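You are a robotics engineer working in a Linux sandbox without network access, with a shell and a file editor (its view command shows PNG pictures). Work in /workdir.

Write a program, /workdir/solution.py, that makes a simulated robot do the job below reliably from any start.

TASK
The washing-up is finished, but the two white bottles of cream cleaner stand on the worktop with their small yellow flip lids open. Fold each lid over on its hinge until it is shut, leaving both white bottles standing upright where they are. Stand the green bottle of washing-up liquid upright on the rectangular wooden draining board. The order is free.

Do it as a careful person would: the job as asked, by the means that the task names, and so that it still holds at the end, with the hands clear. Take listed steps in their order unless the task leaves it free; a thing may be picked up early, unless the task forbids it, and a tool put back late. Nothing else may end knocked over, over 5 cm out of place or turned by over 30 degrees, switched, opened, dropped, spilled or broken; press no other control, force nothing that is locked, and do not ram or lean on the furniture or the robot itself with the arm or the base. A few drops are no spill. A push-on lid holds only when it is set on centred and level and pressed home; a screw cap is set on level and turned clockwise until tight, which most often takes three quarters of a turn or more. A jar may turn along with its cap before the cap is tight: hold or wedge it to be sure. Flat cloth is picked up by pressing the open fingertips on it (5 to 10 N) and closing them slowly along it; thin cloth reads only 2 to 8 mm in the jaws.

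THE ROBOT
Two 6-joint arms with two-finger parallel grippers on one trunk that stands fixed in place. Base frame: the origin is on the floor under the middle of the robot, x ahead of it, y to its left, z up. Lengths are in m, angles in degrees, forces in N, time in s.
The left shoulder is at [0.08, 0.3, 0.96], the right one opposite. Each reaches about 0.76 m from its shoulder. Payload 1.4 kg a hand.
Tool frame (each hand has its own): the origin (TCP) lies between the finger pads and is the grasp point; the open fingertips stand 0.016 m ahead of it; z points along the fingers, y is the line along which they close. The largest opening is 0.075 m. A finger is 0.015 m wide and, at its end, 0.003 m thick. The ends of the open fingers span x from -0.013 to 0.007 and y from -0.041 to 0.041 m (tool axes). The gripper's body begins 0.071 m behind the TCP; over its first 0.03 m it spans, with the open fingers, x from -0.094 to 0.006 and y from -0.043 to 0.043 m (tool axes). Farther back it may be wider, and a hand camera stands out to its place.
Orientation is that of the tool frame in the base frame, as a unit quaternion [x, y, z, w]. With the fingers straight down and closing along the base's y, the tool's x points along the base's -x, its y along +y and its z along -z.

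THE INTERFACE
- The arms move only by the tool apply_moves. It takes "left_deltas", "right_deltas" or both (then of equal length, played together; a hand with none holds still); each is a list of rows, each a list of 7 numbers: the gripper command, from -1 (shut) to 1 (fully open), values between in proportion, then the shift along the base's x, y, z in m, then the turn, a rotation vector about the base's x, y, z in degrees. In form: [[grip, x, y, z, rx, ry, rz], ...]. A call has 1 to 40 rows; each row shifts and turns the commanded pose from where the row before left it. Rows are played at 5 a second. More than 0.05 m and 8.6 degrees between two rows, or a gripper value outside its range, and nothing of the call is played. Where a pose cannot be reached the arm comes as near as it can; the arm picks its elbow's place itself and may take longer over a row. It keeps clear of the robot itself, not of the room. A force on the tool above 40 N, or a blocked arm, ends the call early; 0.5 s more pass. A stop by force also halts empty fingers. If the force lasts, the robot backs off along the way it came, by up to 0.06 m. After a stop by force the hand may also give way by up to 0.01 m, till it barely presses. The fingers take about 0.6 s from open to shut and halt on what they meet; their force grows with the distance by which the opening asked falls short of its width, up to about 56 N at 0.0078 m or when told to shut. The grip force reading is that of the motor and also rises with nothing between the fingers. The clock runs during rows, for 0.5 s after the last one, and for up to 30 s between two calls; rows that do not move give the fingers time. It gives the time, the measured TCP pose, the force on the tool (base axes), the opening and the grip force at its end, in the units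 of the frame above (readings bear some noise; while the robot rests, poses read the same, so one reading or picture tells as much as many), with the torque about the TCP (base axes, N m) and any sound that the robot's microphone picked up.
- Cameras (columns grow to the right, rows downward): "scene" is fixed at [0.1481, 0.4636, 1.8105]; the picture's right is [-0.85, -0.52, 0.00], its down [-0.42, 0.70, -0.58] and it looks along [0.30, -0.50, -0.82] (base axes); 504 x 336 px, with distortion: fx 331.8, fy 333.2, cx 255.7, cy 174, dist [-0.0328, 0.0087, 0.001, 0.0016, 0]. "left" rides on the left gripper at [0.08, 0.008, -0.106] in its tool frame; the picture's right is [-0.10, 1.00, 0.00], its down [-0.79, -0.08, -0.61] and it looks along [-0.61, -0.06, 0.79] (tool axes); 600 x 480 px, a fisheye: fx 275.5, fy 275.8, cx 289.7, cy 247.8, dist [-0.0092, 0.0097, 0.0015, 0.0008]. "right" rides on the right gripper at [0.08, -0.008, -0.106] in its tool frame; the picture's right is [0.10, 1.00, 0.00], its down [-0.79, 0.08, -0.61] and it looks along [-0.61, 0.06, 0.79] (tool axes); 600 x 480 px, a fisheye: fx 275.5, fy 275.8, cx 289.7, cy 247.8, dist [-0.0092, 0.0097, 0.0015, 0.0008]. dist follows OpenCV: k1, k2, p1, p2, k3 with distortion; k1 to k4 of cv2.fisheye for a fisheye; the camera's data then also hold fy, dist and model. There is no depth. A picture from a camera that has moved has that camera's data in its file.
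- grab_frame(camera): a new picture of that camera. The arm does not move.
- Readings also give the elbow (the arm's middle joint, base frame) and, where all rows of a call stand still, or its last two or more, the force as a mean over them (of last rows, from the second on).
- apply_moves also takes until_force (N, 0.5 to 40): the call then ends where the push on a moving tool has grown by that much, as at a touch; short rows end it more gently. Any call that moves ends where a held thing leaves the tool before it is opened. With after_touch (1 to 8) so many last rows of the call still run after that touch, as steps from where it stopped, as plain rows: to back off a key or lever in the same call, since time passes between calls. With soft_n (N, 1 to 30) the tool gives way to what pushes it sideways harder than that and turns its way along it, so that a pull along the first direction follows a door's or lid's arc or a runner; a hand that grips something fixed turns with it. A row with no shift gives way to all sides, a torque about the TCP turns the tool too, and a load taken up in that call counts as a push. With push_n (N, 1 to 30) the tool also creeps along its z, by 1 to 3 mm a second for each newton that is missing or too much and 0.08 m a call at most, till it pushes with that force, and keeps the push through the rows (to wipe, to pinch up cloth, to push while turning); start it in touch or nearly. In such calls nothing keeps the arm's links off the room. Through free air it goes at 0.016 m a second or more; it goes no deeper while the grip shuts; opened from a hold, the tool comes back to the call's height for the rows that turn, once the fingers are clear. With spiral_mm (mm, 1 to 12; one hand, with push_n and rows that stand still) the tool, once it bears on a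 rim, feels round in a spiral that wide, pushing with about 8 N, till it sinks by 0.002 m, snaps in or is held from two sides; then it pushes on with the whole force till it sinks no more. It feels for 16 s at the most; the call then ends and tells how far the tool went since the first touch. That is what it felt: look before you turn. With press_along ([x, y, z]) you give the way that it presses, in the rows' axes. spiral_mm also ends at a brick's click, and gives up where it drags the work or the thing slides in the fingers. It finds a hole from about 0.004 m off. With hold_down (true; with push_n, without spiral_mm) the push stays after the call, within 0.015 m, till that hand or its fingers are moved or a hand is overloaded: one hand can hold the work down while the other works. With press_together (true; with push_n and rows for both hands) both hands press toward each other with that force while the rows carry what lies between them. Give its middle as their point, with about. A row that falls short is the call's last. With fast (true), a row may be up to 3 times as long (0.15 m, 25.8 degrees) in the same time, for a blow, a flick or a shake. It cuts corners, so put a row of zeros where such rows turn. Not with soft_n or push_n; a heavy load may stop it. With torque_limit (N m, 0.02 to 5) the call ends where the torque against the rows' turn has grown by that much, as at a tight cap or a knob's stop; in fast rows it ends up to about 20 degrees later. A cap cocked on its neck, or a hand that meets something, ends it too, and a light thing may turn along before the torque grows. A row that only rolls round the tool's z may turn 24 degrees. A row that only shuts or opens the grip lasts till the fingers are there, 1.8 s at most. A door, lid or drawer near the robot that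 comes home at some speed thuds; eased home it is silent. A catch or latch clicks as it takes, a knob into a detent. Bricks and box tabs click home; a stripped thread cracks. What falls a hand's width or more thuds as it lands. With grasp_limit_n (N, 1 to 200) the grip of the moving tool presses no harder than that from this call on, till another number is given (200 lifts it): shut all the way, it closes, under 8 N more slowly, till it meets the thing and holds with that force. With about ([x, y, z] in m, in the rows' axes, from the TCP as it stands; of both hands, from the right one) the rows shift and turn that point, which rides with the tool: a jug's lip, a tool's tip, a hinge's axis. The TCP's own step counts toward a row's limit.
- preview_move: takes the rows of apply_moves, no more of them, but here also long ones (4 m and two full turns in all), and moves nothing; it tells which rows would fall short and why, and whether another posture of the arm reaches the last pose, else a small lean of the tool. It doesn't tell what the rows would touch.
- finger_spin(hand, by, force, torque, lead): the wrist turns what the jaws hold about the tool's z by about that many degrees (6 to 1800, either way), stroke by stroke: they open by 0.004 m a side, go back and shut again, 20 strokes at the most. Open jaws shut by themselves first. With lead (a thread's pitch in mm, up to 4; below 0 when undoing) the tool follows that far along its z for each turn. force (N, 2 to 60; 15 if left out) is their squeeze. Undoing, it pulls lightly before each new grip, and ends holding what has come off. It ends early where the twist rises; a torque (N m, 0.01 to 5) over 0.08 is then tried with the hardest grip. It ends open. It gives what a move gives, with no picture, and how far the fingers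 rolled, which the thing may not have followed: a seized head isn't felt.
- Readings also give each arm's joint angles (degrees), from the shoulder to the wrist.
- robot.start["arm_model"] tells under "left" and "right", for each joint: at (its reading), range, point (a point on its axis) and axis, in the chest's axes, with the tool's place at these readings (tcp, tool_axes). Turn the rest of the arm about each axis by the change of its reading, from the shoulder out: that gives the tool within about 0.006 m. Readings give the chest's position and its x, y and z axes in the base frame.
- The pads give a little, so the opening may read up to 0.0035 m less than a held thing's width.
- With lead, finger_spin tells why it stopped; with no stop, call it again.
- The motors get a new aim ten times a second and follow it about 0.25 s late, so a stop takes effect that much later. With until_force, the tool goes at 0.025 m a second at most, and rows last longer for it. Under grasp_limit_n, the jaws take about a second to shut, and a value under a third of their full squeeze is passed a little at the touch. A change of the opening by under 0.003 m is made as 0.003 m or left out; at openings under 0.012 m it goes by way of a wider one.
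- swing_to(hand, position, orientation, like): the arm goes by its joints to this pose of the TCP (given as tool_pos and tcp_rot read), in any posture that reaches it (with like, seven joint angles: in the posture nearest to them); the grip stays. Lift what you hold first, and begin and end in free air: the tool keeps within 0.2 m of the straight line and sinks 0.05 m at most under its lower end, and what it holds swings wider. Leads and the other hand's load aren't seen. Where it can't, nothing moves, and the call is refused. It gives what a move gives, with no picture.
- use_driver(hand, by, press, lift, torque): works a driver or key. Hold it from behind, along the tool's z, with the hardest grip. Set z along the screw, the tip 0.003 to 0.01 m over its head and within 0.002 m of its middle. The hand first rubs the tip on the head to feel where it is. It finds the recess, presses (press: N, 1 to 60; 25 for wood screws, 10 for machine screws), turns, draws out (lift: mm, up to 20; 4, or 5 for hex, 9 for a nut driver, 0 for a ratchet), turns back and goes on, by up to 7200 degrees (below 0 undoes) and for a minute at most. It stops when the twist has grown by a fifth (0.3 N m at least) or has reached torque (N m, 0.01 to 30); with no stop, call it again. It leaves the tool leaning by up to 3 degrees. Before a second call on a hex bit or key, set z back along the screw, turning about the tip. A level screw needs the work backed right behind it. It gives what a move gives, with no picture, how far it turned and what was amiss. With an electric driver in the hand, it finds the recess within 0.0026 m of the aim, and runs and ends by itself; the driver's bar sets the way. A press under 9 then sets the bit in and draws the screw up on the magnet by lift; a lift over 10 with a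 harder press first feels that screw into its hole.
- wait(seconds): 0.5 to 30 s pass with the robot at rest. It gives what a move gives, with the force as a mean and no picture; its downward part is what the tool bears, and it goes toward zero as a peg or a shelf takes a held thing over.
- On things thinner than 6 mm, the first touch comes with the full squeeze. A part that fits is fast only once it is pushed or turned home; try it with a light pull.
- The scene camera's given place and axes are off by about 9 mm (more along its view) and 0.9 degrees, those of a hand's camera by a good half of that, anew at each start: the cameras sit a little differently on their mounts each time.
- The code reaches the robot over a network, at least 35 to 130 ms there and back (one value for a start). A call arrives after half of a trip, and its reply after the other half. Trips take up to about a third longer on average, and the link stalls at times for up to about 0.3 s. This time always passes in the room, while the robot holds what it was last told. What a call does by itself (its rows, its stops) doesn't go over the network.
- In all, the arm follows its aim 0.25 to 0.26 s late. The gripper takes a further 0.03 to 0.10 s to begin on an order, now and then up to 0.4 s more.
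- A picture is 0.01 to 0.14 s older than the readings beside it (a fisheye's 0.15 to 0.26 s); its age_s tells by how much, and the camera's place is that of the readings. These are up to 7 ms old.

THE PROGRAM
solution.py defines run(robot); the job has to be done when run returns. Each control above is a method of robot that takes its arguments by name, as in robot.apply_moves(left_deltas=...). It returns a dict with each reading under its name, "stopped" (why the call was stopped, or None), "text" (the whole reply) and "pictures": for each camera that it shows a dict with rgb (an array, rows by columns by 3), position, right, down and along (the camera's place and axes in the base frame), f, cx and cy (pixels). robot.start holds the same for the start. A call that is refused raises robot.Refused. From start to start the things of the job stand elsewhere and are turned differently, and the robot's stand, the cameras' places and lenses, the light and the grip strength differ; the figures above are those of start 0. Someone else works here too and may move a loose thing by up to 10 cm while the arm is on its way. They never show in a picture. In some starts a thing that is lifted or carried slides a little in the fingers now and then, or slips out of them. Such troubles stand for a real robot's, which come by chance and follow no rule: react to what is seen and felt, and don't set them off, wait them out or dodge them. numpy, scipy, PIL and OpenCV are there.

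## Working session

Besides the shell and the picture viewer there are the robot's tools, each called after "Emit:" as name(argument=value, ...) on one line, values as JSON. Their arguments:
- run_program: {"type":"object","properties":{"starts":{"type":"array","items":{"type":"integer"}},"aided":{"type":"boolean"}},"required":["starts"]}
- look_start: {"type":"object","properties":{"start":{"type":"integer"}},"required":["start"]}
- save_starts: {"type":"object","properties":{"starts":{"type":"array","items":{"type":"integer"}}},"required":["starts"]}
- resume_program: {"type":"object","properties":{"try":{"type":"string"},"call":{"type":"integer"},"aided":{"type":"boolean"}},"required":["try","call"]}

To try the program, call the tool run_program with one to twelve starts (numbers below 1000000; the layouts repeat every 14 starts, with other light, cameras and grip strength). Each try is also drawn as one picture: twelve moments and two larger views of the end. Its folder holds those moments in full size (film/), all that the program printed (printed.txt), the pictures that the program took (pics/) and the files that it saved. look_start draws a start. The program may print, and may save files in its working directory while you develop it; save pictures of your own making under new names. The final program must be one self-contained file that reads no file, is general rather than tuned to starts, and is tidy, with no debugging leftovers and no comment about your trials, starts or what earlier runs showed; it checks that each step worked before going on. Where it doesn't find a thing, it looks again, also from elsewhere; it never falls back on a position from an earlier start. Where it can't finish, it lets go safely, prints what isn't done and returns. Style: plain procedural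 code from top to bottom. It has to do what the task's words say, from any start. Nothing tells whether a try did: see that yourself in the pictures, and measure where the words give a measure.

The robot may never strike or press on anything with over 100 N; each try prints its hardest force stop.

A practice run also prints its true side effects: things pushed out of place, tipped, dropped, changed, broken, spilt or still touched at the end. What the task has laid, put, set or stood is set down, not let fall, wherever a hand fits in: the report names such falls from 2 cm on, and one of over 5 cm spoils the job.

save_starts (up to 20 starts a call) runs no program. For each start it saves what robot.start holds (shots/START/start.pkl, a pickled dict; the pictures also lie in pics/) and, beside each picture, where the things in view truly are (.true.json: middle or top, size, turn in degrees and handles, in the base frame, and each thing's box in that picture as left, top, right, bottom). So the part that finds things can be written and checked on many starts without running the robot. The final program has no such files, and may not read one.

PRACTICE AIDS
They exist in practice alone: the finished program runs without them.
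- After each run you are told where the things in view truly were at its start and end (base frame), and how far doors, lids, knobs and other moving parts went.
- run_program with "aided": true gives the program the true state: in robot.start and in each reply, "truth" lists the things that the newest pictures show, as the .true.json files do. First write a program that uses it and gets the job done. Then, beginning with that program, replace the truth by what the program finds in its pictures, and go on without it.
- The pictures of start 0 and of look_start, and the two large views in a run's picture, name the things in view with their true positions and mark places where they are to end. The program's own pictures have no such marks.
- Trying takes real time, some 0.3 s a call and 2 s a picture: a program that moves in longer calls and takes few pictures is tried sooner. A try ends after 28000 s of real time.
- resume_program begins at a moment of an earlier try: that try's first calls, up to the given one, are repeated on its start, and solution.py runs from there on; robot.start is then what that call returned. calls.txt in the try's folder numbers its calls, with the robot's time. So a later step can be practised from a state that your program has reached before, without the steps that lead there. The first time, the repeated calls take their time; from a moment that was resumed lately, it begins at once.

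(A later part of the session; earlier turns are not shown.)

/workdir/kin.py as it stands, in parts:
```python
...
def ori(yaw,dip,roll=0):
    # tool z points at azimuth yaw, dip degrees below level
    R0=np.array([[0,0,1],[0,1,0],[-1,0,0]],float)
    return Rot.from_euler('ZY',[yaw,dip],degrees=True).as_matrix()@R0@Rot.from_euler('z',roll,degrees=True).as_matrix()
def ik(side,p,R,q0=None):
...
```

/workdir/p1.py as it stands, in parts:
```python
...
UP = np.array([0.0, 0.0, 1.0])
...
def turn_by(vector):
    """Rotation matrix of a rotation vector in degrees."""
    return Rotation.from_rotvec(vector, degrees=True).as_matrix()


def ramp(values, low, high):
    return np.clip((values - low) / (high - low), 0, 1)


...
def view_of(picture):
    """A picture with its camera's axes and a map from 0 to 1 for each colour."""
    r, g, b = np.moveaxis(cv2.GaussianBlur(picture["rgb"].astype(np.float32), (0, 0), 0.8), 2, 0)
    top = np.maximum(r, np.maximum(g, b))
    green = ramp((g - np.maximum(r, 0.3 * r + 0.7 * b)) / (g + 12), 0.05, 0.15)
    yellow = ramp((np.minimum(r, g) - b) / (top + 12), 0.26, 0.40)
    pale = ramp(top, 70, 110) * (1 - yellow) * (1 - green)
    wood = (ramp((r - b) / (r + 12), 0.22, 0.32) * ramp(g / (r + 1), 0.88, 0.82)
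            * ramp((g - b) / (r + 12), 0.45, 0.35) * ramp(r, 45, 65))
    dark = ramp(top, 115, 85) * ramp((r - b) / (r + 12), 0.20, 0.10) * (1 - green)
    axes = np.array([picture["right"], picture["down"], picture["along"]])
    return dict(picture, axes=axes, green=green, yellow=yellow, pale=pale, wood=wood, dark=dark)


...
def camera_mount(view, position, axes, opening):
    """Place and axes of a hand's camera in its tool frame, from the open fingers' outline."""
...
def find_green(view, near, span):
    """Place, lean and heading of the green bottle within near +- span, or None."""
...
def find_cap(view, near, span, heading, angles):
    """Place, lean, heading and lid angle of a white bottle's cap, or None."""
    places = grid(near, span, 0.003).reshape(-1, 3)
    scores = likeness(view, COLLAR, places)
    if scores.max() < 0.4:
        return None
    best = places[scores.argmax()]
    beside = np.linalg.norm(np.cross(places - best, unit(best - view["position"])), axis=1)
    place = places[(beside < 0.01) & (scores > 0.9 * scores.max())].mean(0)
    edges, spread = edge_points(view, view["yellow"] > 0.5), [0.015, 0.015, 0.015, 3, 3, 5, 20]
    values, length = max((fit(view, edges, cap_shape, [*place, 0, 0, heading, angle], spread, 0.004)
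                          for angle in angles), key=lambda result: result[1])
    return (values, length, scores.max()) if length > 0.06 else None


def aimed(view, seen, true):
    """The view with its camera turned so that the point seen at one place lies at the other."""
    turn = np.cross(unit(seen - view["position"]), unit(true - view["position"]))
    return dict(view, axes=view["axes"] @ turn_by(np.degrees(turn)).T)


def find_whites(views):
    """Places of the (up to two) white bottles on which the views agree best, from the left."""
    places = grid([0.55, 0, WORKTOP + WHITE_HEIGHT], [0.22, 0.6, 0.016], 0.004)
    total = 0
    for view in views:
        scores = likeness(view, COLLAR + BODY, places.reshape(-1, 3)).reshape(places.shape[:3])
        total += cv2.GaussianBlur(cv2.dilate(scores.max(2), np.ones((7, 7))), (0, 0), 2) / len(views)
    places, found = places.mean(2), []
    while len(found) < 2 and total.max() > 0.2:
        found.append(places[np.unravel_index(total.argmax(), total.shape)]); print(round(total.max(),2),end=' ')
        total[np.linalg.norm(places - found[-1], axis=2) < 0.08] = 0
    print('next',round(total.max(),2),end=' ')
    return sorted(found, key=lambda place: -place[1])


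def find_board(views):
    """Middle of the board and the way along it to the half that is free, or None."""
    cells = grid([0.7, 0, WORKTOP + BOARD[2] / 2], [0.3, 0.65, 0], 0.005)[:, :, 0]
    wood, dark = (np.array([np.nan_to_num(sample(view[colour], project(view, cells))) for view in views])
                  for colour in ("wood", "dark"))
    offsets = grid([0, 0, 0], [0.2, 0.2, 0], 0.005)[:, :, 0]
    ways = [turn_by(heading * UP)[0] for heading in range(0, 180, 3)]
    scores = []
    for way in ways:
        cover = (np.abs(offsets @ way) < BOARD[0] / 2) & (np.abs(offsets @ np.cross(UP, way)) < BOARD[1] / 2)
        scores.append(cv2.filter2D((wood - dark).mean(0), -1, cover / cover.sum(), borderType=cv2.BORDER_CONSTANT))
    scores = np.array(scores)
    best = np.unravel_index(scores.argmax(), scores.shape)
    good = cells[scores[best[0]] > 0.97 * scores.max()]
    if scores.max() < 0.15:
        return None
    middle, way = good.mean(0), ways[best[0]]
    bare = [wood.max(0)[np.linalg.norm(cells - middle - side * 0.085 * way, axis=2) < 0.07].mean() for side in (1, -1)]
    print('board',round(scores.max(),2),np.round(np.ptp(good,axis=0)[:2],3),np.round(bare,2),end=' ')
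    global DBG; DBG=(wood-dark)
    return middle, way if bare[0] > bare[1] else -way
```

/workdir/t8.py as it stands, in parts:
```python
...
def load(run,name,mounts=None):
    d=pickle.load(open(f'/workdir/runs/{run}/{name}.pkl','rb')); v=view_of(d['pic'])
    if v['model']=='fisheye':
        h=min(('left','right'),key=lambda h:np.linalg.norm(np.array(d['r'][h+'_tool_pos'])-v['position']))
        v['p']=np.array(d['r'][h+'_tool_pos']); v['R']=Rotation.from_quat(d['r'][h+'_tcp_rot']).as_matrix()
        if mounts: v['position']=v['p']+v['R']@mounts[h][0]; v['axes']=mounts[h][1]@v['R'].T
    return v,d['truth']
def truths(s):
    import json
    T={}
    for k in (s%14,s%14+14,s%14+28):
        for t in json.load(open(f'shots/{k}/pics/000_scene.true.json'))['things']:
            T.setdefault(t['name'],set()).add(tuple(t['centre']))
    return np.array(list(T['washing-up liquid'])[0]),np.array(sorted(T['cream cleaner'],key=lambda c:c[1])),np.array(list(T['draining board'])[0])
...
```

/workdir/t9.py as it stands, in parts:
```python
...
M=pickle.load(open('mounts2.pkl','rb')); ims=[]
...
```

```bash
cd /workdir && python3 kin.py && python3 -c "
import pickle,numpy as np
D=pickle.load(open('shots/0/start.pkl','rb'))
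m=D['arm_model']['right']
for k in m: print(k,m[k])
print([k for k in D])
" && cat t8.py t11.py
```

```text
0 1.0 (np.float64(0.3), np.float64(0.82))   0 1.1 (np.float64(0.24), np.float64(0.8))   0 1.2 (np.float64(0.1), np.float64(0.74))   0 1.3 (np.float64(0.1), np.float64(0.66))   
15 1.0 (np.float64(0.26), np.float64(0.78))   15 1.1 (np.float64(0.14), np.float64(0.74))   15 1.2 (np.float64(0.1), np.float64(0.68))   15 1.3 (np.float64(0.14), np.float64(0.56))   
25 1.0 (np.float64(0.2), np.float64(0.76))   25 1.1 (np.float64(0.1), np.float64(0.7))   25 1.2 (np.float64(0.12), np.float64(0.62))   25 1.3 (np.float64(0.22), np.float64(0.46))   
35 1.0 (np.float64(0.14), np.float64(0.72))   35 1.1 (np.float64(0.1), np.float64(0.66))   35 1.2 (np.float64(0.16), np.float64(0.56))   35 1.3 None   
45 1.0 (np.float64(0.1), np.float64(0.66))   45 1.1 (np.float64(0.14), np.float64(0.6))   45 1.2 (np.float64(0.24), np.float64(0.48))   45 1.3 None   
60 1.0 (np.float64(0.12), np.float64(0.6))   60 1.1 (np.float64(0.18), np.float64(0.52))   60 1.2 None   60 1.3 None   
75 1.0 (np.float64(0.14), np.float64(0.52))   75 1.1 None   75 1.2 None   75 1.3 None   
90 1.0 (np.float64(0.16), np.float64(0.4))   90 1.1 None   90 1.2 None   90 1.3 None   
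at [0.28, 7.89, 0.0, 118.21, 53.28, 90.31, -0.31]
range [[-148.0, 173.0], [-88.0, 118.0], [0.0, 0.0], [2.0, 175.0], [-88.0, 88.0], [2.0, 178.0], [-118.0, 118.0]]
point [[0.06, -0.3, -0.0409], [0.08, -0.2999, 0.0], [0.08, -0.2999, 0.0], [0.1163, -0.2997, 0.2615], [0.3496, -0.2986, 0.1656], [0.3898, -0.2984, 0.092], [0.3507, -0.2988, 0.0563]]
axis [[0.0, 0.0, 1.0], [-0.0048, 1.0, 0.0], [0.0, 0.0, 0.0], [-0.0048, 1.0, 0.0], [-0.0048, 1.0, 0.0], [-0.9999, -0.0048, -0.0108], [0.0108, -0.0054, -0.9999]]
slides [False, False, False, False, False, False, False]
tcp [0.3082, -0.3, -0.0752]
tool_axes [[-0.9999, -0.0102, -0.0108], [-0.0102, 0.9999, -0.0056], [0.0108, -0.0054, -0.9999]]
['stopped', 'text', 'time', 'left_tool_pos', 'left_tcp_rot', 'left_wrist_force', 'left_ft_torque', 'left_grip_width', 'left_grasp_force', 'left_joint angles', 'left_elbow', 'right_tool_pos', 'right_tcp_rot', 'right_wrist_force', 'right_ft_torque', 'right_grip_width', 'right_grasp_force', 'right_joint angles', 'right_elbow', 'chest position', 'chest axes', 'pictures', 'arm_model']
from p1 import *
import pickle,time,sys
np.set_printoptions(precision=3,suppress=True,linewidth=170)
def load(run,name,mounts=None):
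    d=pickle.load(open(f'/workdir/runs/{run}/{name}.pkl','rb')); v=view_of(d['pic'])
    if v['model']=='fisheye':
        h=min(('left','right'),key=lambda h:np.linalg.norm(np.array(d['r'][h+'_tool_pos'])-v['position']))
        v['p']=np.array(d['r'][h+'_tool_pos']); v['R']=Rotation.from_quat(d['r'][h+'_tcp_rot']).as_matrix()
        if mounts: v['position']=v['p']+v['R']@mounts[h][0]; v['axes']=mounts[h][1]@v['R'].T
    return v,d['truth']
def truths(s):
    import json
    T={}
    for k in (s%14,s%14+14,s%14+28):
        for t in json.load(open(f'shots/{k}/pics/000_scene.true.json'))['things']:
            T.setdefault(t['name'],set()).add(tuple(t['centre']))
    return np.array(list(T['washing-up liquid'])[0]),np.array(sorted(T['cream cleaner'],key=lambda c:c[1])),np.array(list(T['draining board'])[0])
if __name__=='__main__':
  old=pickle.load(open('mounts.pkl','rb')); M={}
  for s in (1,3,4,6,7,8,10,11,12,13):
    run=f'004_start{s}'; m={}
    for h,n in(('right','homeR'),('left','homeL')):
        v,_=load(run,n); t=time.time(); m[h],q=camera_mount(v,v['p'],v['R'],0.075); print(s,h,m[h][0]*1000,round(q,2),round(time.time()-t,1),end=' | ')
    print(); M[s]=m
    G,W,B=truths(s); G[2]=0.9+GREEN_HEIGHT; W[:,2]=1.105
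    for n in('scene','homeR','homeL','b0','g0','g1'):
        v,_=load(run,n,m); t=time.time()
        g=find_green(v,[0.5,-0.1,0.9+GREEN_HEIGHT],[0.2,0.5,0 if n=='scene' else 0.06]); t1=time.time()-t
        ws=spot(v,WHITE_PATTERN,[0.52,0,1.105],[0.2,0.55,0 if n=='scene' else 0.06])
        print('  ',n,'green',None if g is None else (np.round((g[0][:3]-G)*1000),np.round(g[0][3:5],1),round(g[1],2)),'%.1fs'%t1,'white',' '.join('%s %.2f'%(np.round((p-W[np.argmin(np.linalg.norm(W-p,axis=1))])*1000).astype(int),sc) for p,sc in ws[:4]))
  pickle.dump(M,open('mounts2.pkl','wb'))
from t9 import *
import p1
ims=[]
for s in (1,4,7,8,10,11,12,13):
    run=f'004_start{s}'; G,W,B=truths(s); W[:,2]=1.105; G[2]=1.096
    V={};F={}
    for n in('scene','homeL','homeR','b0'):
        V[n],_=load(run,n,M[s]); F[n]=find_green(V[n],[0.55,-0.1,1.096],[.3,.6,0 if n=='scene' else .06])
    A={n:aimed(V[n],F[n][0][:3]-0.1*UP,G-0.1*UP) for n in V if F[n] and F[n][1]>0.15}
    for names in (('scene','homeL','homeR','b0'),):
        vs=[A[n] for n in names if n in A]; print(s,len(vs),end=' '); t=time.time()
        w=find_whites(vs); b=find_board(vs)
        print('| W',[np.round((p-W[np.argmin(np.linalg.norm(W-p,axis=1))])[:2]*1000).astype(int).tolist() for p in w],'B',np.round((b[0]-B)[:2]*1000),np.round(b[1][:2],2),'%.1fs'%(time.time()-t))
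        if len(names)==4:
            D=list(p1.DBG)+[p1.DBG[0]*0]*(4-len(vs)); D.append(p1.DBG.mean(0)); row=[]
            for e in D:
                im=cv2.cvtColor(((e[::-1,::-1]+1)*127).astype(np.uint8),cv2.COLOR_GRAY2BGR); px=lambda x,y:(int((0.65-y)/0.005),int((1.0-x)/0.005))
                cv2.rectangle(im,px(B[0]+.1,B[1]+.17),px(B[0]-.1,B[1]-.17),(0,0,255),1); row.append(cv2.resize(im,None,fx=1.3,fy=1.0))
            ims.append(np.hstack(row))
cv2.imwrite('tmp/m.png',np.vstack(ims))
```

```bash
cd /workdir && ls runs | tail -30 && ls runs/011_start1 && cat runs/011_start1/printed.txt && cat mp.py
```

```text
002_start0
003_start2
003_start5
004_start1
004_start10
004_start11
004_start12
004_start13
004_start3
004_start4
004_start6
004_start7
004_start8
005_start1
006_start1
007_start1
008_start1
009_start1
010_start1
011_start1
a.pkl
b.pkl
c.pkl
calls.txt
end.pkl
film
film.png
fold.pkl
home.pkl
pics
printed.txt
solution.py
up.pkl
cap [  0.554    0.1632   1.0933 111.4587] 0.8
 left t 12.6 p [0.4834 0.2643 1.1508] yaw -67.7 dip 7.7 yz 0.5 F [-4.1, -5.0, -3.9] w 0.0749 0.0 q [-17.0, 16.2, 0.0, 72.7, 56.7, 9.3, -55.9] None 
cap [  0.5586   0.1673   1.0878 113.2135] 0.7675276752767528
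fold [ 7.7 -0.1 22.8] F [-5.2, -1.3, -1.7] lid 20.6 [0.53, 0.17, 1.107] tilt 0  
down [12.6 -0.4 17. ] F [1.0, 0.9, 1.0] lid 8.2 [0.53, 0.17, 1.107] tilt 0  
above [11.5 -0.3 48.4] F [-7.9, -1.1, -3.2] lid 8.2 [0.53, 0.17, 1.107] tilt 0  
tap 0.03 [10.4 -0.4 48.6] F [-5.0, -1.7, -5.1] lid 5.3 [0.53, 0.17, 1.107] tilt 0  
bow: [-0.0851, -0.3272, 1.164]
left joints allow a turn about the tool's z of: [90.0, -140.0]
chest position: [-0.0001, -0.0002, 0.9599]
chest axes: [[1.0, 0.0, 0.0], [0.0, 1.0, 0.0], [0.0, 0.0, 1.0]]
above [12.   0.7 51.2] F [-5.6, -1.0, -2.5] lid 5.3 [0.53, 0.17, 1.107] tilt 0  
tap 0.05 [11.3  0.8 49.5] F [-4.9, -2.1, -3.3] lid -0.0 [0.53, 0.17, 1.107] tilt 0  [('heard', 'click')]
, -0.3272, 1.164]
left joints allow a turn about the tool's z of: [90.0, -140.0]
chest position: [-0.0001, -0.0002, 0.9599]
chest axes: [[1.0, 0.0, 0.0], [0.0, 1.0, 0.0], [0.0, 0.0, 1.0]]
heard: click
back [-34.7  71.3  45.2] F [-2.5, -2.7, -0.2] lid -0.0 [0.53, 0.17, 1.107] tilt 0  
import sys,cv2,numpy as np,pickle
# mp.py out cols scale pkl...   (upright views from pickles)
out,cols,sc=sys.argv[1],int(sys.argv[2]),float(sys.argv[3])
ims=[]
for f in sys.argv[4:]:
    im=pickle.load(open(f+'.pkl','rb'))['pic']['rgb'][:,:,::-1]
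    if im.shape[:2]==(480,600): im=im[::-1,::-1].copy()
    im=cv2.resize(im,(int(600*sc),int(480*sc)),interpolation=cv2.INTER_AREA if sc<1 else cv2.INTER_CUBIC)
    cv2.putText(im,'/'.join(f.split('/')[-2:])[4:],(3,14),0,0.5,(0,0,255),1)
    ims.append(im)
while len(ims)%cols: ims.append(ims[0]*0)
cv2.imwrite(out,np.vstack([np.hstack(ims[i:i+cols]) for i in range(0,len(ims),cols)]))
```

```bash
cd /workdir && cat > t13.py <<'EOF'
from t8 import *
import json
for s in range(14):
    G,W,B=truths(s)
    T={}
    for k in (s,s+14,s+28):
        for t in json.load(open(f'shots/{k}/pics/000_scene.true.json'))['things']: T[t['name']]=t
    print(s,'G',G[:2],'yaw',T['washing-up liquid'].get('yaw'),'W2',W[0,:2],'G-W2',(G-W[0])[:2],'B',B[:2],[ (n,np.round(t['centre'],2).tolist()) for n,t in T.items() if n not in('washing-up liquid','cream cleaner','draining board') and 'centre' in t][:3])
print(T['washing-up liquid'],T['draining board'])
EOF
python3 t13.py; cat t9.py t12.py
```

```text
0 G [ 0.523 -0.231] yaw 124.0 W2 [ 0.53  -0.052] G-W2 [-0.007 -0.179] B [ 0.75  -0.112] [('cream cleaner flip lid', [0.52, 0.15, 1.12]), ('second cream cleaner flip lid', [0.5, -0.05, 1.12]), ('end top drawer', [0.61, -0.38, 0.74])]
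1 G [ 0.498 -0.241] yaw 124.0 W2 [ 0.53 -0.03] G-W2 [-0.032 -0.211] B [ 0.75 -0.09] [('cream cleaner flip lid', [0.52, 0.17, 1.12]), ('second cream cleaner flip lid', [0.5, -0.03, 1.12]), ('end top drawer', [0.61, -0.28, 0.74])]
2 G [ 0.54  -0.318] yaw 2.0 W2 [ 0.53  -0.153] G-W2 [ 0.01  -0.165] B [ 0.75  -0.213] [('cream cleaner flip lid', [0.52, 0.05, 1.12]), ('second cream cleaner flip lid', [0.5, -0.15, 1.12]), ('magnetic card', [0.54, -0.5, 1.14])]
3 G [ 0.521 -0.265] yaw -9.0 W2 [0.53  0.064] G-W2 [-0.009 -0.329] B [0.75  0.004] [('cream cleaner flip lid', [0.52, 0.26, 1.12]), ('second cream cleaner flip lid', [0.5, 0.06, 1.12]), ('magnetic card', [0.54, -0.4, 1.14])]
4 G [ 0.514 -0.214] yaw -156.0 W2 [ 0.53  -0.059] G-W2 [-0.016 -0.155] B [ 0.75  -0.119] [('cream cleaner flip lid', [0.52, 0.14, 1.12]), ('second cream cleaner flip lid', [0.5, -0.06, 1.12]), ('magnetic card', [0.54, -0.4, 1.14])]
5 G [ 0.506 -0.163] yaw -82.0 W2 [ 0.53  -0.059] G-W2 [-0.024 -0.104] B [ 0.75  -0.119] [('cream cleaner flip lid', [0.52, 0.14, 1.12]), ('second cream cleaner flip lid', [0.5, -0.06, 1.12]), ('end top drawer', [0.61, -0.18, 0.74])]
6 G [ 0.458 -0.331] yaw -36.0 W2 [ 0.48  -0.107] G-W2 [-0.022 -0.224] B [ 0.7   -0.167] [('cream cleaner flip lid', [0.47, 0.09, 1.12]), ('second cream cleaner flip lid', [0.45, -0.11, 1.12]), ('magnetic card', [0.65, -0.45, 1.12])]
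7 G [ 0.459 -0.127] yaw -64.0 W2 [0.53 0.01] G-W2 [-0.071 -0.137] B [ 0.75 -0.05] [('cream cleaner flip lid', [0.52, 0.21, 1.12]), ('second cream cleaner flip lid', [0.5, 0.01, 1.12]), ('end top drawer', [0.61, -0.28, 0.74])]
8 G [ 0.405 -0.195] yaw -48.0 W2 [0.513 0.07 ] G-W2 [-0.108 -0.265] B [0.733 0.01 ] [('cream cleaner flip lid', [0.5, 0.27, 1.12]), ('second cream cleaner flip lid', [0.48, 0.07, 1.12]), ('magnetic card', [0.4, -0.45, 1.42])]
9 G [ 0.455 -0.308] yaw -20.0 W2 [ 0.48 -0.1 ] G-W2 [-0.025 -0.208] B [ 0.7  -0.16] [('cream cleaner flip lid', [0.47, 0.1, 1.12]), ('second cream cleaner flip lid', [0.45, -0.1, 1.12]), ('magnetic card', [0.65, -0.5, 1.12])]
10 G [ 0.412 -0.22 ] yaw 46.0 W2 [ 0.53  -0.051] G-W2 [-0.118 -0.169] B [ 0.75  -0.111] [('cream cleaner flip lid', [0.52, 0.15, 1.12]), ('second cream cleaner flip lid', [0.5, -0.05, 1.12]), ('magnetic card', [0.83, -0.4, 1.22])]
11 G [ 0.497 -0.141] yaw 98.0 W2 [0.53  0.151] G-W2 [-0.033 -0.292] B [0.75  0.091] [('cream cleaner flip lid', [0.52, 0.35, 1.12]), ('second cream cleaner flip lid', [0.5, 0.15, 1.12]), ('magnetic card', [0.54, -0.5, 1.14])]
12 G [ 0.437 -0.333] yaw 117.0 W2 [ 0.53  -0.177] G-W2 [-0.093 -0.156] B [ 0.75  -0.237] [('cream cleaner flip lid', [0.52, 0.02, 1.12]), ('second cream cleaner flip lid', [0.5, -0.18, 1.12]), ('end top drawer', [0.61, -0.18, 0.74])]
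13 G [ 0.404 -0.269] yaw -59.0 W2 [ 0.53  -0.113] G-W2 [-0.126 -0.156] B [ 0.75  -0.173] [('cream cleaner flip lid', [0.52, 0.09, 1.12]), ('second cream cleaner flip lid', [0.5, -0.11, 1.12]), ('magnetic card', [0.54, -0.5, 1.14])]
{'name': 'washing-up liquid', 'centre': [0.404, -0.269, 1.012], 'size': [0.078, 0.05, 0.225], 'yaw': -59.0, 'tilt': 0, 'foot_top_z': [0.9, 1.125], 'box': [260, 272, 297, 325]} {'name': 'draining board', 'centre': [0.75, -0.173, 0.91], 'size': [0.34, 0.2, 0.02], 'yaw': -90.0, 'tilt': 0, 'foot_top_z': [0.9, 0.92], 'box': [287, 175, 419, 279]}
from t8 import *
from vis import draw
M=pickle.load(open('mounts2.pkl','rb')); ims=[]
def crop(v,shape,x,size,k=1):
    im=v['rgb'][:,:,::-1].copy(); k=3; im=cv2.resize(im,None,fx=k,fy=k,interpolation=cv2.INTER_CUBIC)
    P=[x[:3]+p@frame_of(x).T for p in shape(x,True)[0]]; draw(im,v,P,k=k)
    uv=project(v,np.vstack(P))*k; c=((uv.min(0)+uv.max(0))/2).astype(int); r=int((uv.max(0)-uv.min(0)).max()*0.6)
    im=cv2.copyMakeBorder(im,r,r,r,r,0)[max(c[1],0):c[1]+2*r,max(c[0],0):c[0]+2*r]
    im=cv2.resize(im,(size,size),interpolation=cv2.INTER_AREA)
    return im[::-1,::-1].copy() if v['model']=='fisheye' else im
if __name__=='__main__':
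  for s in (1,3,4,6,7,8,10,11,12,13):
    run=f'004_start{s}'; G,W,B=truths(s); G[2]=0.9+GREEN_HEIGHT; last=None; out=str(s)
    for n in('scene','homeL','homeR','b0','g0','g1'):
        v,_=load(run,n,M[s]); t=time.time()
        g=find_green(v,last,[.12,.12,.03] if n=='g0' else [.006,.018,.018]) if n in('g0','g1') else find_green(v,[0.55,-0.1,1.096],[.3,.6,0 if n=='scene' else .06])
        if g: last=g[0][:3]
        out+=' | %s %s'%(n,None if g is None else '%s %s %.2f'%(np.round((g[0][:3]-G)*1000).astype(int),np.round(g[0][3:5]).astype(int),g[1]))
        ims.append(crop(v,green_shape,g[0],160) if g else np.zeros((160,160,3),np.uint8))
    print(out,'%.1f'%(time.time()-t))
  cv2.imwrite('tmp/m.png',np.vstack([np.hstack(ims[i:i+12]) for i in range(0,60,12)]))
from t9 import *
import os
rows=[]
def stat(v,P):
    im=cv2.GaussianBlur(v['rgb'].astype(np.float32),(0,0),0.8); uv=project(v,P); c=np.stack([sample(im[...,i],uv) for i in range(3)],-1); return c[np.isfinite(c).all(1)]
def add(tag,v,B):
    c=stat(v,grid(B+[0,-0.07,0.01],[0.07,0.07,0],0.005).reshape(-1,3)); r,g,b=c.T; k=(r>b+8)&(r>g)&((g-b)/(r+12)<0.5)
    if k.sum()<100: return
    c=c[k]; r,g,b=c.T
    rows.append((tag,np.percentile((r-b)/(r+12),[25,50,90]),np.percentile(g/(r+1),[10,50,90]),np.percentile((g-b)/(r+12),[50,90]),np.median(r)))
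ok=0;errs=[]
for s in range(60):
    if s==48: continue
    v=view_of(pickle.load(open(f'shots/{s}/start.pkl','rb'))['pictures']['scene']); G,W,B=truths(s); G[2]=1.096
    f=find_green(v,[0.55,-0.1,1.096],[.3,.6,0])
    if f: v=aimed(v,f[0][:3]-0.1*UP,G-0.1*UP); errs.append((s,round(f[1],2),np.round((f[0][:2]-G[:2])*1000).astype(int).tolist()))
    else: errs.append((s,None))
    add(f's{s}',v,B)
print(errs)
for s in (1,3,4,6,7,8,10,11,12,13):
    G,W,B=truths(s); G[2]=1.096
    for n in('homeL','homeR','b0'):
        v,_=load(f'004_start{s}',n,M[s]); f=find_green(v,[0.55,-0.1,1.096],[.3,.6,.06])
        if f: add(f'{n}{s}',aimed(v,f[0][:3]-0.1*UP,G-0.1*UP),B)
rows.sort(key=lambda r:r[1][1])
for r in rows[:8]+rows[-4:]: print(*r)
print(max(r[2][1] for r in rows),min(r[2][1] for r in rows),min(r[4] for r in rows))
```

```bash
cd /workdir && python3 mp.py tmp/m.png 4 0.7 runs/004_start6/{homeR,homeL,g0,g1} runs/004_start11/{homeR,homeL,g0,b0} && cat e3.py e4.py | head -80
```

```text
def run(robot):
    init(robot)
    G=np.array(truth('washing-up liquid')[0]['centre'])
    W=sorted([np.array(t['centre']) for t in truth('cream cleaner')],key=lambda c:c[1])
    retreat()
    snap('scene','scene'); snap('right','homeR'); snap('left','homeL')
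    h='right'
    yaw=np.degrees(np.arctan2(G[1]+0.3,G[0]-0.06)); u=np.array([np.cos(np.radians(yaw)),np.sin(np.radians(yaw)),0])
    go(h,[*(G-0.13*u)[:2],1.12],ori(yaw,30),hold=1); snap(h,'g0')
    go(h,[*(G-0.06*u)[:2],1.115],ori(yaw,10),hold=1); snap(h,'g1')
    go(h,[*(G-0.13*u)[:2],1.22],ori(yaw,38),hold=1); snap(h,'b0')
    go(h,[0.27,-0.28,1.14],ori(0,38))
    h='left'
    for i in(1,0):
        yaw=0.5*np.degrees(np.arctan2(W[i][1]-0.3,W[i][0]-0.06)); u=np.array([np.cos(np.radians(yaw)),np.sin(np.radians(yaw)),0])
        go(h,[*(W[i]-0.17*u)[:2],1.15],ori(yaw,30),hold=1); snap(h,f'w{i}a')
        go(h,[*(W[i]-0.09*u)[:2],1.14],ori(yaw,25),hold=1); snap(h,f'w{i}b')
        go(h,[*(W[i]-0.17*u)[:2],1.15],ori(yaw,30))
def capm(x):
    R=Rot.from_euler('y',-x[3],degrees=True).as_matrix(); piv=np.array([-0.02,0,0.002])
    lid=np.vstack([ring(.0191,.0191,-.0018,.0194),ring(.0191,.0191,.0076,.0194)])@R.T+piv
    return [np.vstack([ring(.0191,.0191,-.0139),ring(.0191,.0191,-.0006)])+x[:3],lid+x[:3]]
def look(h,mount,tag):
    c=snap(h,tag)['pictures'][h]; p,R=pose(h)
    return dict(c,position=p+R@mount[0],axes=mount[1]@R.T)
def findcap(c,guess):
    m=(yellowness(c['rgb'])>0.33).astype(np.uint8); x=np.r_[guess,120.]
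    t=np.zeros(m.shape,np.uint8)
    for P in capm(x): cv2.fillConvexPoly(t,cv2.convexHull(project(c,P).astype(np.int32)),1)
    t=t*2.0-cv2.dilate(t,np.ones((11,11)))
    sc=cv2.matchTemplate(cv2.copyMakeBorder(m.astype(np.float32),80,80,80,80,0),t.astype(np.float32),cv2.TM_CCORR)
    j,i=np.unravel_index(np.argmax(sc),sc.shape)
    x[:3]+=((i-80)*c['axes'][0]+(j-80)*c['axes'][1])/275*np.linalg.norm(guess-c['position'])
    pts=contour(c['rgb'],m,1); pts=pts[np.abs(outside(c,capm(x),pts))<12]
    x,r=solve(lambda x:outside(c,capm(x),pts),x,x.copy(),[.03,.03,.03,4])
    print('cap',x,np.mean(np.abs(r)<1.5))
    return x[:3]
def state(h,tag,C):
    r=S['r']; p,R=pose(h); T=r['truth']
    lid=[t for t in T if t['name']=='cream cleaner flip lid'][0]; b=max([t for t in T if t['name']=='cream cleaner'],key=lambda t:t['centre'][1])
    print(tag,np.round((p+R@[0.007,0,0.016]-C)*1000,1),'F',r[h+'_wrist_force'],'lid',lid['now'],lid['pivot'],'tilt',b['tilt'],r['stopped'] or '',[v for k,v in r.items() if 'sound' in k] or '')
def run(robot):
    init(robot)
    W=max([np.array(t['centre']) for t in truth('cream cleaner')],key=lambda c:c[1]); C=np.r_[W[:2],1.105]
    retreat(); h='left'
    mount=calibrate([snap(h,'home')['pictures'][h]],h)
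    R=ori(-10,25)
    go(h,C+[-0.10,0.01,0.045],R,hold=1); C=findcap(look(h,mount,'a'),C)
    tip=R@[0.007,0,0.016]
    gog(h,C+[-0.075,0,0.02]-tip,R,hold=1); C=findcap(look(h,mount,'b'),C)
    rel(h,[0,0,0],grip=-0.95,hold=3)
    for i,(a,b) in enumerate([(-.06,.02),(-.05,.02),(-.042,.02),(-.034,.021),(-.026,.023),(-.018,.025),(-.01,.025),(-.002,.023),(.004,.018),(.006,.013),(.006,.008)]):
        go(h,C+[a,0,b]-tip,R,step=0.003); state(h,'fold',C)
        if i%2==0: snap(h,f'f{i}')
    for i in range(10):
        rel(h,[0,0,-0.003],hold=2); state(h,'press',C)
    snap(h,'pressed')
    rel(h,[0,0,0.05]); state(h,'up',C)
    rel(h,[-0.08,0,0],grip=1,hold=2); state(h,'back',C); snap(h,'end')
```

View /workdir/tmp/m.png

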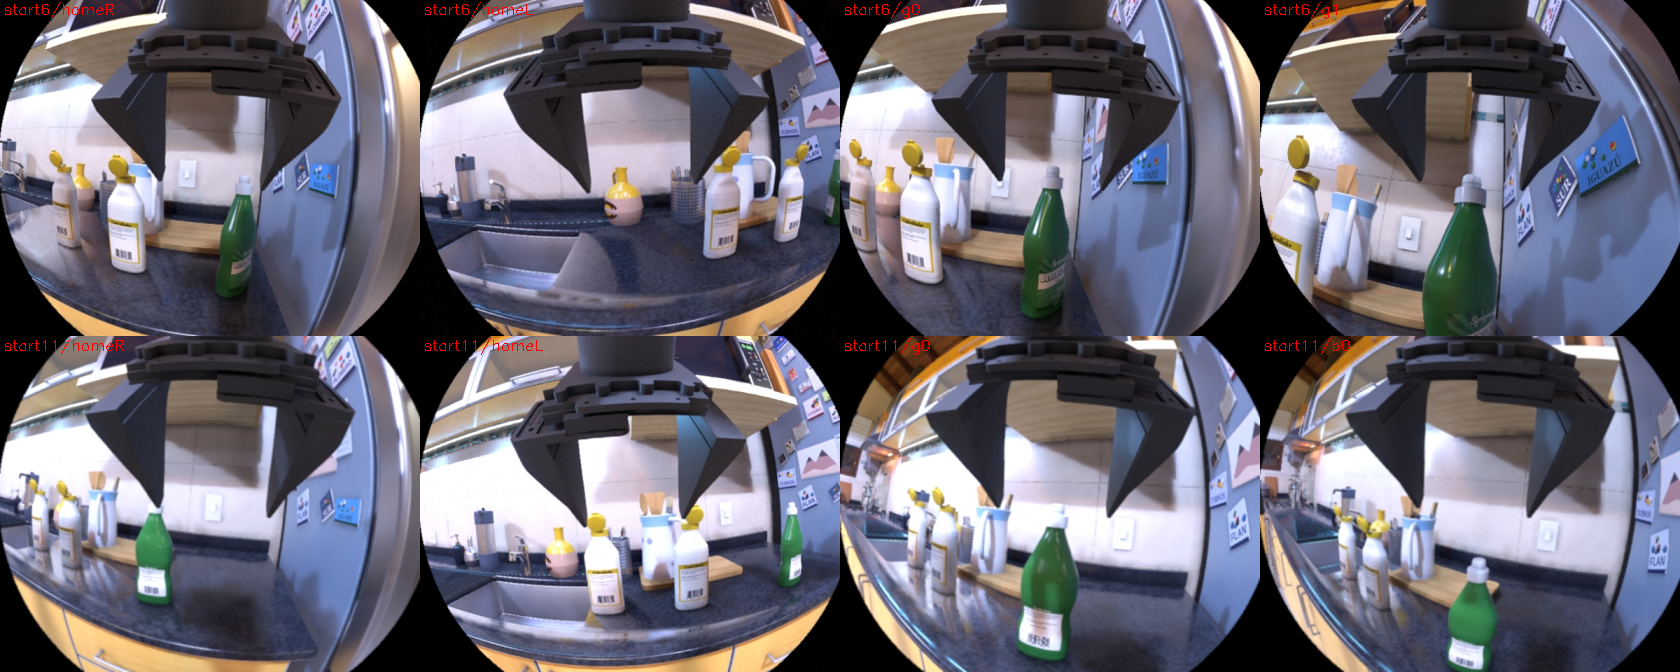

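```bash
cd /workdir && python3 - <<'EOF'
s=open('p1.py').read()
s=s.replace("""    wood = (ramp((r - b) / (r + 12), 0.22, 0.32) * ramp(g / (r + 1), 0.88, 0.82)
            * ramp((g - b) / (r + 12), 0.45, 0.35) * ramp(r, 45, 65))
    dark = ramp(top, 115, 85) * ramp((r - b) / (r + 12), 0.20, 0.10) * (1 - green)
""","""    warmth = (r - b) / (r + 12)
    wood = (ramp(warmth, 0.10, 0.17) * ramp(g / (r + 1), 0.99, 0.94)
            * ramp((g - b) / (r + 12), 0.35, 0.28) * ramp(r, 60, 90))
    dark = ramp(top, 115, 85) * ramp(warmth, 0.17, 0.10) * (1 - green)
""")
s=s.replace("; print(round(total.max(),2),end=' ')","").replace("    print('next',round(total.max(),2),end=' ')\n","")
i=s.index("    bare = [wood.max(0)")
s=s[:i]+'''    bare = [wood.mean(0)[np.linalg.norm(cells - middle - side * 0.09 * way, axis=2) < 0.05].mean()
            for side in (1, -1)]
    return middle, way if bare[0] > bare[1] else -way
'''
s=s.replace("return (values, length, scores.max()) if length > 0.06 else None","return values if length > 0.06 else None")
open('p1.py','w').write(s)
EOF
cat > t11.py <<'EOF'
from t9 import *
import p1
for s in (1,3,4,6,7,8,10,11,12,13):
    run=f'004_start{s}'; G,W,B=truths(s); W[:,2]=1.105; G[2]=1.096
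    V={};F={}
    for n in('scene','homeL','homeR','b0'):
        V[n],_=load(run,n,M[s]); F[n]=find_green(V[n],[0.55,-0.1,1.096],[.3,.6,0 if n=='scene' else .06])
    ref=np.r_[F['b0'][0][:2],1.096]
    A={n:aimed(V[n],F[n][0][:3]-0.1*UP,ref-0.1*UP) for n in V if F[n] and F[n][1]>0.15}
    vs=list(A.values()); print(s,len(vs),np.round((ref-G)[:2]*1000),end=' '); t=time.time()
    w=find_whites(vs); b=find_board(vs)
    print('| W',[np.round((p-W[np.argmin(np.linalg.norm(W-p,axis=1))])[:2]*1000).astype(int).tolist() for p in w],'B',np.round((b[0]-B)[:2]*1000),np.round(b[1][:2],2),'%.1fs'%(time.time()-t))
EOF
python3 t11.py
python3 - <<'EOF'
import sys; sys.path.insert(0,'/workdir')
from kin import *
for dip in (-15,-10,-5,0,5,10):
    print(dip,[(z,round(max(x for x in np.arange(0.7,0.9,0.005) if ik('right',np.array([x,-0.3,z]),ori(0,dip))[1]<5e-4),3),round(min(x for x in np.arange(0.2,0.5,0.01) if ik('right',np.array([x,-0.3,z]),ori(0,dip))[1]<5e-4),3)) for z in (1.10,1.14)])
EOF
```

```text
1 4 [11.  2.] | W [[0, 10], [8, 10]] B [7. 8.] [ 0.05 -1.  ] 0.4s
3 4 [7. 2.] | W [[16, 4], [12, 4]] B [18.  1.] [ 0. -1.] 0.4s
4 4 [11.  0.] | W [[4, 11], [8, 7]] B [16. -3.] [ 0.05 -1.  ] 0.4s
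6 4 [14.  4.] | W [[6, 7], [14, 11]] B [29. -4.] [ 0.05 -1.  ] 0.4s
7 4 [-9. -7.] | W [[-8, -2], [-12, -6]] B [-5. -3.] [ 0. -1.] 0.4s
8 4 [-3. -5.] | W [[25, -2], [13, -6]] B [  6. -15.] [ 0. -1.] 0.4s
10 4 [14. -1.] | W [[20, 3], [16, 3]] B [27. -7.] [ 0. -1.] 0.4s
11 4 [7. 0.] | W [[20, 1], [12, 1]] B [10. -1.] [ 0. -1.] 0.4s
12 3 [-3. -4.] | W [[24, 5], [0, -7]] B [-2. -9.] [-0.05 -1.  ] 0.3s
13 3 [-4. -4.] | W [[0, -7], [0, -7]] B [-4. -9.] [ 0. -1.] 0.3s
-15 [(1.1, np.float64(0.825), np.float64(0.29)), (1.14, np.float64(0.81), np.float64(0.27))]
-10 [(1.1, np.float64(0.82), np.float64(0.28)), (1.14, np.float64(0.805), np.float64(0.25))]
-5 [(1.1, np.float64(0.81), np.float64(0.26)), (1.14, np.float64(0.795), np.float64(0.22))]
0 [(1.1, np.float64(0.8), np.float64(0.24)), (1.14, np.float64(0.785), np.float64(0.2))]
5 [(1.1, np.float64(0.79), np.float64(0.21)), (1.14, np.float64(0.77), np.float64(0.2))]
10 [(1.1, np.float64(0.77), np.float64(0.2)), (1.14, np.float64(0.75), np.float64(0.2))]
```

```bash
cd /workdir && cat > m0.py <<'EOF'


# ---------------------------------------------------------------- moving

def pointing(heading, dip):
    """Tool axes with the fingers toward the heading, dipped below level, and the camera beneath."""
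    return turn_by(heading * UP) @ turn_by([0, 90 + dip, 0])


def bearing(arm, place):
    """Heading from the arm's shoulder to the place."""
    return np.degrees(np.arctan2(place[1] - 0.3 * arm["side"], place[0] - 0.06))


def read(arm, name):
    return np.array(arm["reading"][f"{arm['hand']}_{name}"])


def pose(arm):
    return read(arm, "tool_pos"), Rotation.from_quat(read(arm, "tcp_rot")).as_matrix()


def play(arm, rows, **options):
    """Plays rows of shift and turn; tells whether they ran to their end."""
    rows = [[arm["grip"], *map(float, row)] for row in rows]
    arm["reading"] = arm["robot"].apply_moves(**{arm["hand"] + "_deltas": rows}, **options)
    return arm["reading"]["stopped"] is None


def shift(arm, by, turn=(0, 0, 0), step=0.03, **options):
    count = int(max(np.linalg.norm(by) / step, np.linalg.norm(turn) / 7)) + 1
    count = min(count, 39)
    return play(arm, [np.r_[by, turn] / count] * count + [np.zeros(6)], **options)


def move(arm, position, axes, step=0.03, within=1.0):
    """Moves the tool by what it is read to lack, again while it is not within the given distance."""
    for _ in range(4):
        now, frame = pose(arm)
        turn = Rotation.from_matrix(axes @ frame.T).as_rotvec(degrees=True)
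        if not shift(arm, position - now, turn, step):
            return False
        if np.linalg.norm(pose(arm)[0] - position) < within:
            break
    return True


def set_grip(arm, grip):
    arm["grip"] = grip
    play(arm, [np.zeros(6)] * 4)


def look(arm):
    view = view_of(arm["robot"].grab_frame(camera=arm["hand"])["pictures"][arm["hand"]])
    position, axes = pose(arm)
    if arm["mount"] is None:
        arm["mount"], share = camera_mount(view, position, axes, read(arm, "grip_width"))
    return dict(view, position=position + axes @ arm["mount"][0], axes=arm["mount"][1] @ axes.T)


def home(arm):
    move(arm, np.array([0.27, 0.28 * arm["side"], 1.14]), pointing(-30 if arm["side"] > 0 else 0, 38))


def unfold(arm):
    position, axes = pose(arm)
    dip = -np.degrees(np.arcsin(axes[2, 2]))
    move(arm, np.array([position[0] - 0.035, position[1], max(position[2], 0.95) + 0.06]), pointing(0, min(75, dip - 5)))
    move(arm, np.array([min(position[0] - 0.035, 0.40), position[1], 1.12]), pointing(0, 50))
    home(arm)
EOF
cat > dbg.py <<'EOF'


import pickle as _pk
np.set_printoptions(precision=4, suppress=True, linewidth=200)
_LOG = open("log.txt", "w")
def note(*a):
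    print(*a, file=_LOG, flush=True)
class _Spy:
    def __init__(self, robot):
        self.robot, self.start, self.last, self.n, self.k = robot, robot.start, robot.start, 0, 0
    def tr(self, r):
        out = ""
        for t in r.get("truth") or []:
            if t["name"] == "washing-up liquid":
                out += " G %s tilt %s foot %s" % (t["centre"], t["tilt"], t["foot_top_z"][0])
            if "flip lid" in t["name"] and "now" in t:
                out += " %s %s%s" % ("L2" if "second" in t["name"] else "L1", t["now"], t["pivot"])
        return out
    def apply_moves(self, **kw):
        r = self.last = self.robot.apply_moves(**kw); self.k += 1
        for h in ("left", "right"):
            if h + "_deltas" in kw:
                rows = np.array(kw[h + "_deltas"]); R = Rotation.from_quat(r[h + "_tcp_rot"]).as_matrix()
                note("%3d t%.1f %s n%d g%.2f d%s r%s -> %s y%.1f d%.1f r%.1f F%s w%.4f/%.0f" % (
                    self.k, r["time"], h[0], len(rows), rows[-1, 0], np.round(rows[:, 1:4].sum(0) * 1000).astype(int), np.round(rows[:, 4:].sum(0)).astype(int),
                    np.array(r[h + "_tool_pos"]), np.degrees(np.arctan2(R[1, 2], R[0, 2])), -np.degrees(np.arcsin(R[2, 2])), np.degrees(np.arcsin(R[2, 1])),
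                    np.round(r[h + "_wrist_force"]).astype(int), r[h + "_grip_width"], r[h + "_grasp_force"]),
                    r["stopped"] or "", r.get("heard") or "", self.tr(r))
        return r
    def grab_frame(self, camera):
        r = self.robot.grab_frame(camera=camera); self.k += 1
        _pk.dump(dict(pic=r["pictures"][camera], truth=r.get("truth"), r={k: v for k, v in self.last.items() if k not in ("pictures", "text", "truth")}), open("v%d.pkl" % self.k, "wb"))
        note("%3d picture %s" % (self.k, camera))
        return r
    def __getattr__(self, name):
        self.k += 1
        return getattr(self.robot, name)
def _logged(f):
    def g(*a, **k):
        out = f(*a, **k); note("    ", f.__name__, out[1] if f.__name__ == "camera_mount" else out); return out
    return g
for _n in ("find_green", "find_cap", "find_whites", "find_board", "camera_mount"):
    globals()[_n] = _logged(globals()[_n])
_run = run
def run(robot):
    _run(_Spy(robot))
EOF
cat > e10.py <<'EOF'
def run(robot):
    arms=[dict(robot=robot,hand=h,side=s,reading=robot.start,grip=1.0,mount=None) for h,s in(("right",-1),("left",1))]
    for a in arms: unfold(a)
    arm=arms[0]
    B=np.array([t for t in robot.start['truth'] if t['name']=='draining board'][0]['centre'])
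    g=find_green(look(arm),[0.55,-0.1,1.096],[.3,.6,.06])[0][:3]
    R=pointing(bearing(arm,g),0); u=R[:,2]
    move(arm,np.r_[(g-0.13*u)[:2],1.12],pointing(bearing(arm,g),30))
    g=find_green(look(arm),g,[.12,.12,.03])[0][:3]
    move(arm,g-0.06*u+0.008*UP,R)
    g=find_green(look(arm),g,[.018,.018,.018])[0][:3]
    move(arm,g-0.03*u+0.006*UP,R,within=0.002)
    g=find_green(look(arm),g,[.01,.01,.01])[0][:3]
    move(arm,g+0.005*UP,R,step=0.015,within=0.002)
    g=find_green(look(arm),g,[.006,.006,.006])[0][:3]
    set_grip(arm,-1.0); P,R=pose(arm)
    find_green(look(arm),g,[.006,.006,.006])
    for i in range(7):
        shift(arm,0.008*UP,-1.6*R[:,1])
    for i in range(2):
        move(arm,P+0.035*UP,R,step=0.01)
    find_green(look(arm),g+0.035*UP,[.006,.006,.012])
    T=np.r_[B[0]-0.03,B[1]-0.09,P[2]]
    for i in range(1,6):
        p=P+(T-P)*i/5
        move(arm,p+0.035*UP,pointing(bearing(arm,p),0),step=0.015)
    R=pointing(bearing(arm,p),0)
    move(arm,p+0.035*UP,R,step=0.015)
    find_green(look(arm),p+0.03*UP,[.006,.006,.012])
    for i in range(4): shift(arm,-0.005*UP)
    for i in range(7):
        shift(arm,-0.012*UP,1.6*R[:,1])
    set_grip(arm,0.1); set_grip(arm,1.0)
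    shift(arm,-0.08*R[:,2]); look(arm)
EOF
cat p1.py m0.py e10.py dbg.py > solution.py
```

```text
(no output)
```

Emit:
run_program(starts=[1,4], aided=true)

```text
start 1: the program ran to its end; ended at 53 s after 50 calls; force stops 0; side effects: none; picture: runs/014_start1/film.png
truly, at the start (base frame, m): cream cleaner flip lid middle [0.517, 0.17, 1.122], turned to 120.0 degrees (shut 0.0, open 150.0); second cream cleaner flip lid middle [0.497, -0.03, 1.122], turned to 120.0 degrees (shut 0.0, open 150.0); washing-up liquid middle [0.498, -0.241, 1.012], turned 124.0 degrees; draining board middle [0.75, -0.09, 0.91], turned -90.0 degrees; cream cleaner middle [0.55, 0.17, 1.003], turned 90.0 degrees; end top drawer middle [0.61, -0.277, 0.735], slid to 0.0 (shut 0.0, open 0.4); cream cleaner middle [0.53, -0.03, 1.003], turned 90.0 degrees; sink cupboard right door middle [0.423, 0.198, 0.481], turned to 0.0 degrees (shut 0.0, open 100.0)
truly, at the end (base frame, m): cream cleaner flip lid middle [0.517, 0.17, 1.122], turned to 120.0 degrees (shut 0.0, open 150.0); second cream cleaner flip lid middle [0.497, -0.03, 1.122], turned to 120.0 degrees (shut 0.0, open 150.0); washing-up liquid middle [0.719, -0.174, 1.033], turned 126.0 degrees; draining board middle [0.75, -0.09, 0.91], turned -90.0 degrees; pastry brush middle [0.751, -0.023, 1.05], turned -67.0 degrees; cream cleaner middle [0.53, -0.03, 1.003], turned 90.0 degrees; wooden spatula middle [0.702, 0.017, 1.056], turned 164.0 degrees; enamel jug middle [0.706, -0.01, 1.02], turned -148.0 degrees; wooden spoon middle [0.755, 0.041, 1.06], turned 63.0 degrees; cream cleaner middle [0.55, 0.17, 1.003], turned 90.0 degrees; worktop light switch middle [0.984, -0.3, 1.081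], turned to 10.0 degrees (shut -10.0, open 10.0); end top drawer middle [0.61, -0.277, 0.735], slid to 0.0 (shut 0.0, open 0.4); fork middle [0.774, 0.175, 0.992], turned 68.0 degrees; magnetic card middle [0.702, -0.598, 1.121], turned 180.0 degrees; cutlery drainer middle [0.81, 0.165, 0.97], turned -90.0 degrees; soup spoon middle [0.809, 0.207, 0.992], turned 11.0 degrees
truly, parts that move: cream cleaner flip lid turns from 0 (shut) to 150 (open) degrees: 120 at the start, 120 to 120 on the way, 120 at the end; second cream cleaner flip lid turns from 0 (shut) to 150 (open) degrees: 120 at the start, 120 to 120 on the way, 120 at the end; end top drawer slides from 0 (shut) to 400 (open) mm: 0 at the start, 0 to 0 on the way, 0 at the end; sink cupboard right door turns from 0 (shut) to 100 (open) degrees: 0 at the start, 0 to 0 on the way, 0 at the end; microwave timer turns from 0 (shut) to 280 (open) degrees: 0 at the start, 0 to 0 on the way, 0 at the end; worktop light switch turns from -10 (shut) to 10 (open) degrees: 10 at the start, 10 to 10 on the way, 10 at the end

start 4: the program ran to its end; ended at 58 s after 52 calls; force stops 0; side effects: none; picture: runs/014_start4/film.png
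truly, at the start (base frame, m): cream cleaner flip lid middle [0.517, 0.141, 1.122], turned to 120.0 degrees (shut 0.0, open 150.0); second cream cleaner flip lid middle [0.497, -0.059, 1.122], turned to 120.0 degrees (shut 0.0, open 150.0); washing-up liquid middle [0.514, -0.214, 1.012], turned -156.0 degrees; draining board middle [0.75, -0.119, 0.91], turned -90.0 degrees; magnetic card middle [0.457, -0.398, 1.13], turned -180.0 degrees; cream cleaner middle [0.55, 0.141, 1.003], turned 90.0 degrees; cream cleaner middle [0.53, -0.059, 1.003], turned 90.0 degrees; magnetic card middle [0.541, -0.398, 1.135], turned 180.0 degrees; end top drawer middle [0.61, -0.077, 0.735], slid to 0.0 (shut 0.0, open 0.4); sink cupboard right door middle [0.423, 0.398, 0.481], turned to 0.0 degrees (shut 0.0, open 100.0)
truly, at the end (base frame, m): cream cleaner flip lid middle [0.517, 0.141, 1.122], turned to 120.0 degrees (shut 0.0, open 150.0); second cream cleaner flip lid middle [0.497, -0.059, 1.122], turned to 120.0 degrees (shut 0.0, open 150.0); washing-up liquid middle [0.714, -0.205, 1.033], turned -159.0 degrees; draining board middle [0.75, -0.119, 0.91], turned -90.0 degrees; magnetic card middle [0.702, -0.398, 1.121], turned 180.0 degrees; pastry brush middle [0.751, -0.052, 1.05], turned -67.0 degrees; magnetic card middle [0.541, -0.398, 1.135], turned 180.0 degrees; cream cleaner middle [0.53, -0.059, 1.003], turned 90.0 degrees; wooden spatula middle [0.702, -0.012, 1.056], turned 164.0 degrees; enamel jug middle [0.706, -0.039, 1.02], turned -148.0 degrees; magnetic landscape picture middle [0.618, -0.398, 1.274], turned -180.0 degrees; magnetic card middle [0.457, -0.398, 1.13], turned -180.0 degrees; wooden spoon middle [0.755, 0.012, 1.06], turned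 63.0 degrees; magnetic card middle [0.831, -0.398, 1.222], turned -180.0 degrees; magnetic note pad middle [0.476, -0.398, 1.291], turned -180.0 degrees; cream cleaner middle [0.55, 0.141, 1.003], turned 90.0 degrees
truly, parts that move: cream cleaner flip lid turns from 0 (shut) to 150 (open) degrees: 120 at the start, 120 to 120 on the way, 120 at the end; second cream cleaner flip lid turns from 0 (shut) to 150 (open) degrees: 120 at the start, 120 to 120 on the way, 120 at the end; end top drawer slides from 0 (shut) to 400 (open) mm: 0 at the start, 0 to 0 on the way, 0 at the end; sink cupboard right door turns from 0 (shut) to 100 (open) degrees: 0 at the start, 0 to 0 on the way, 0 at the end
```

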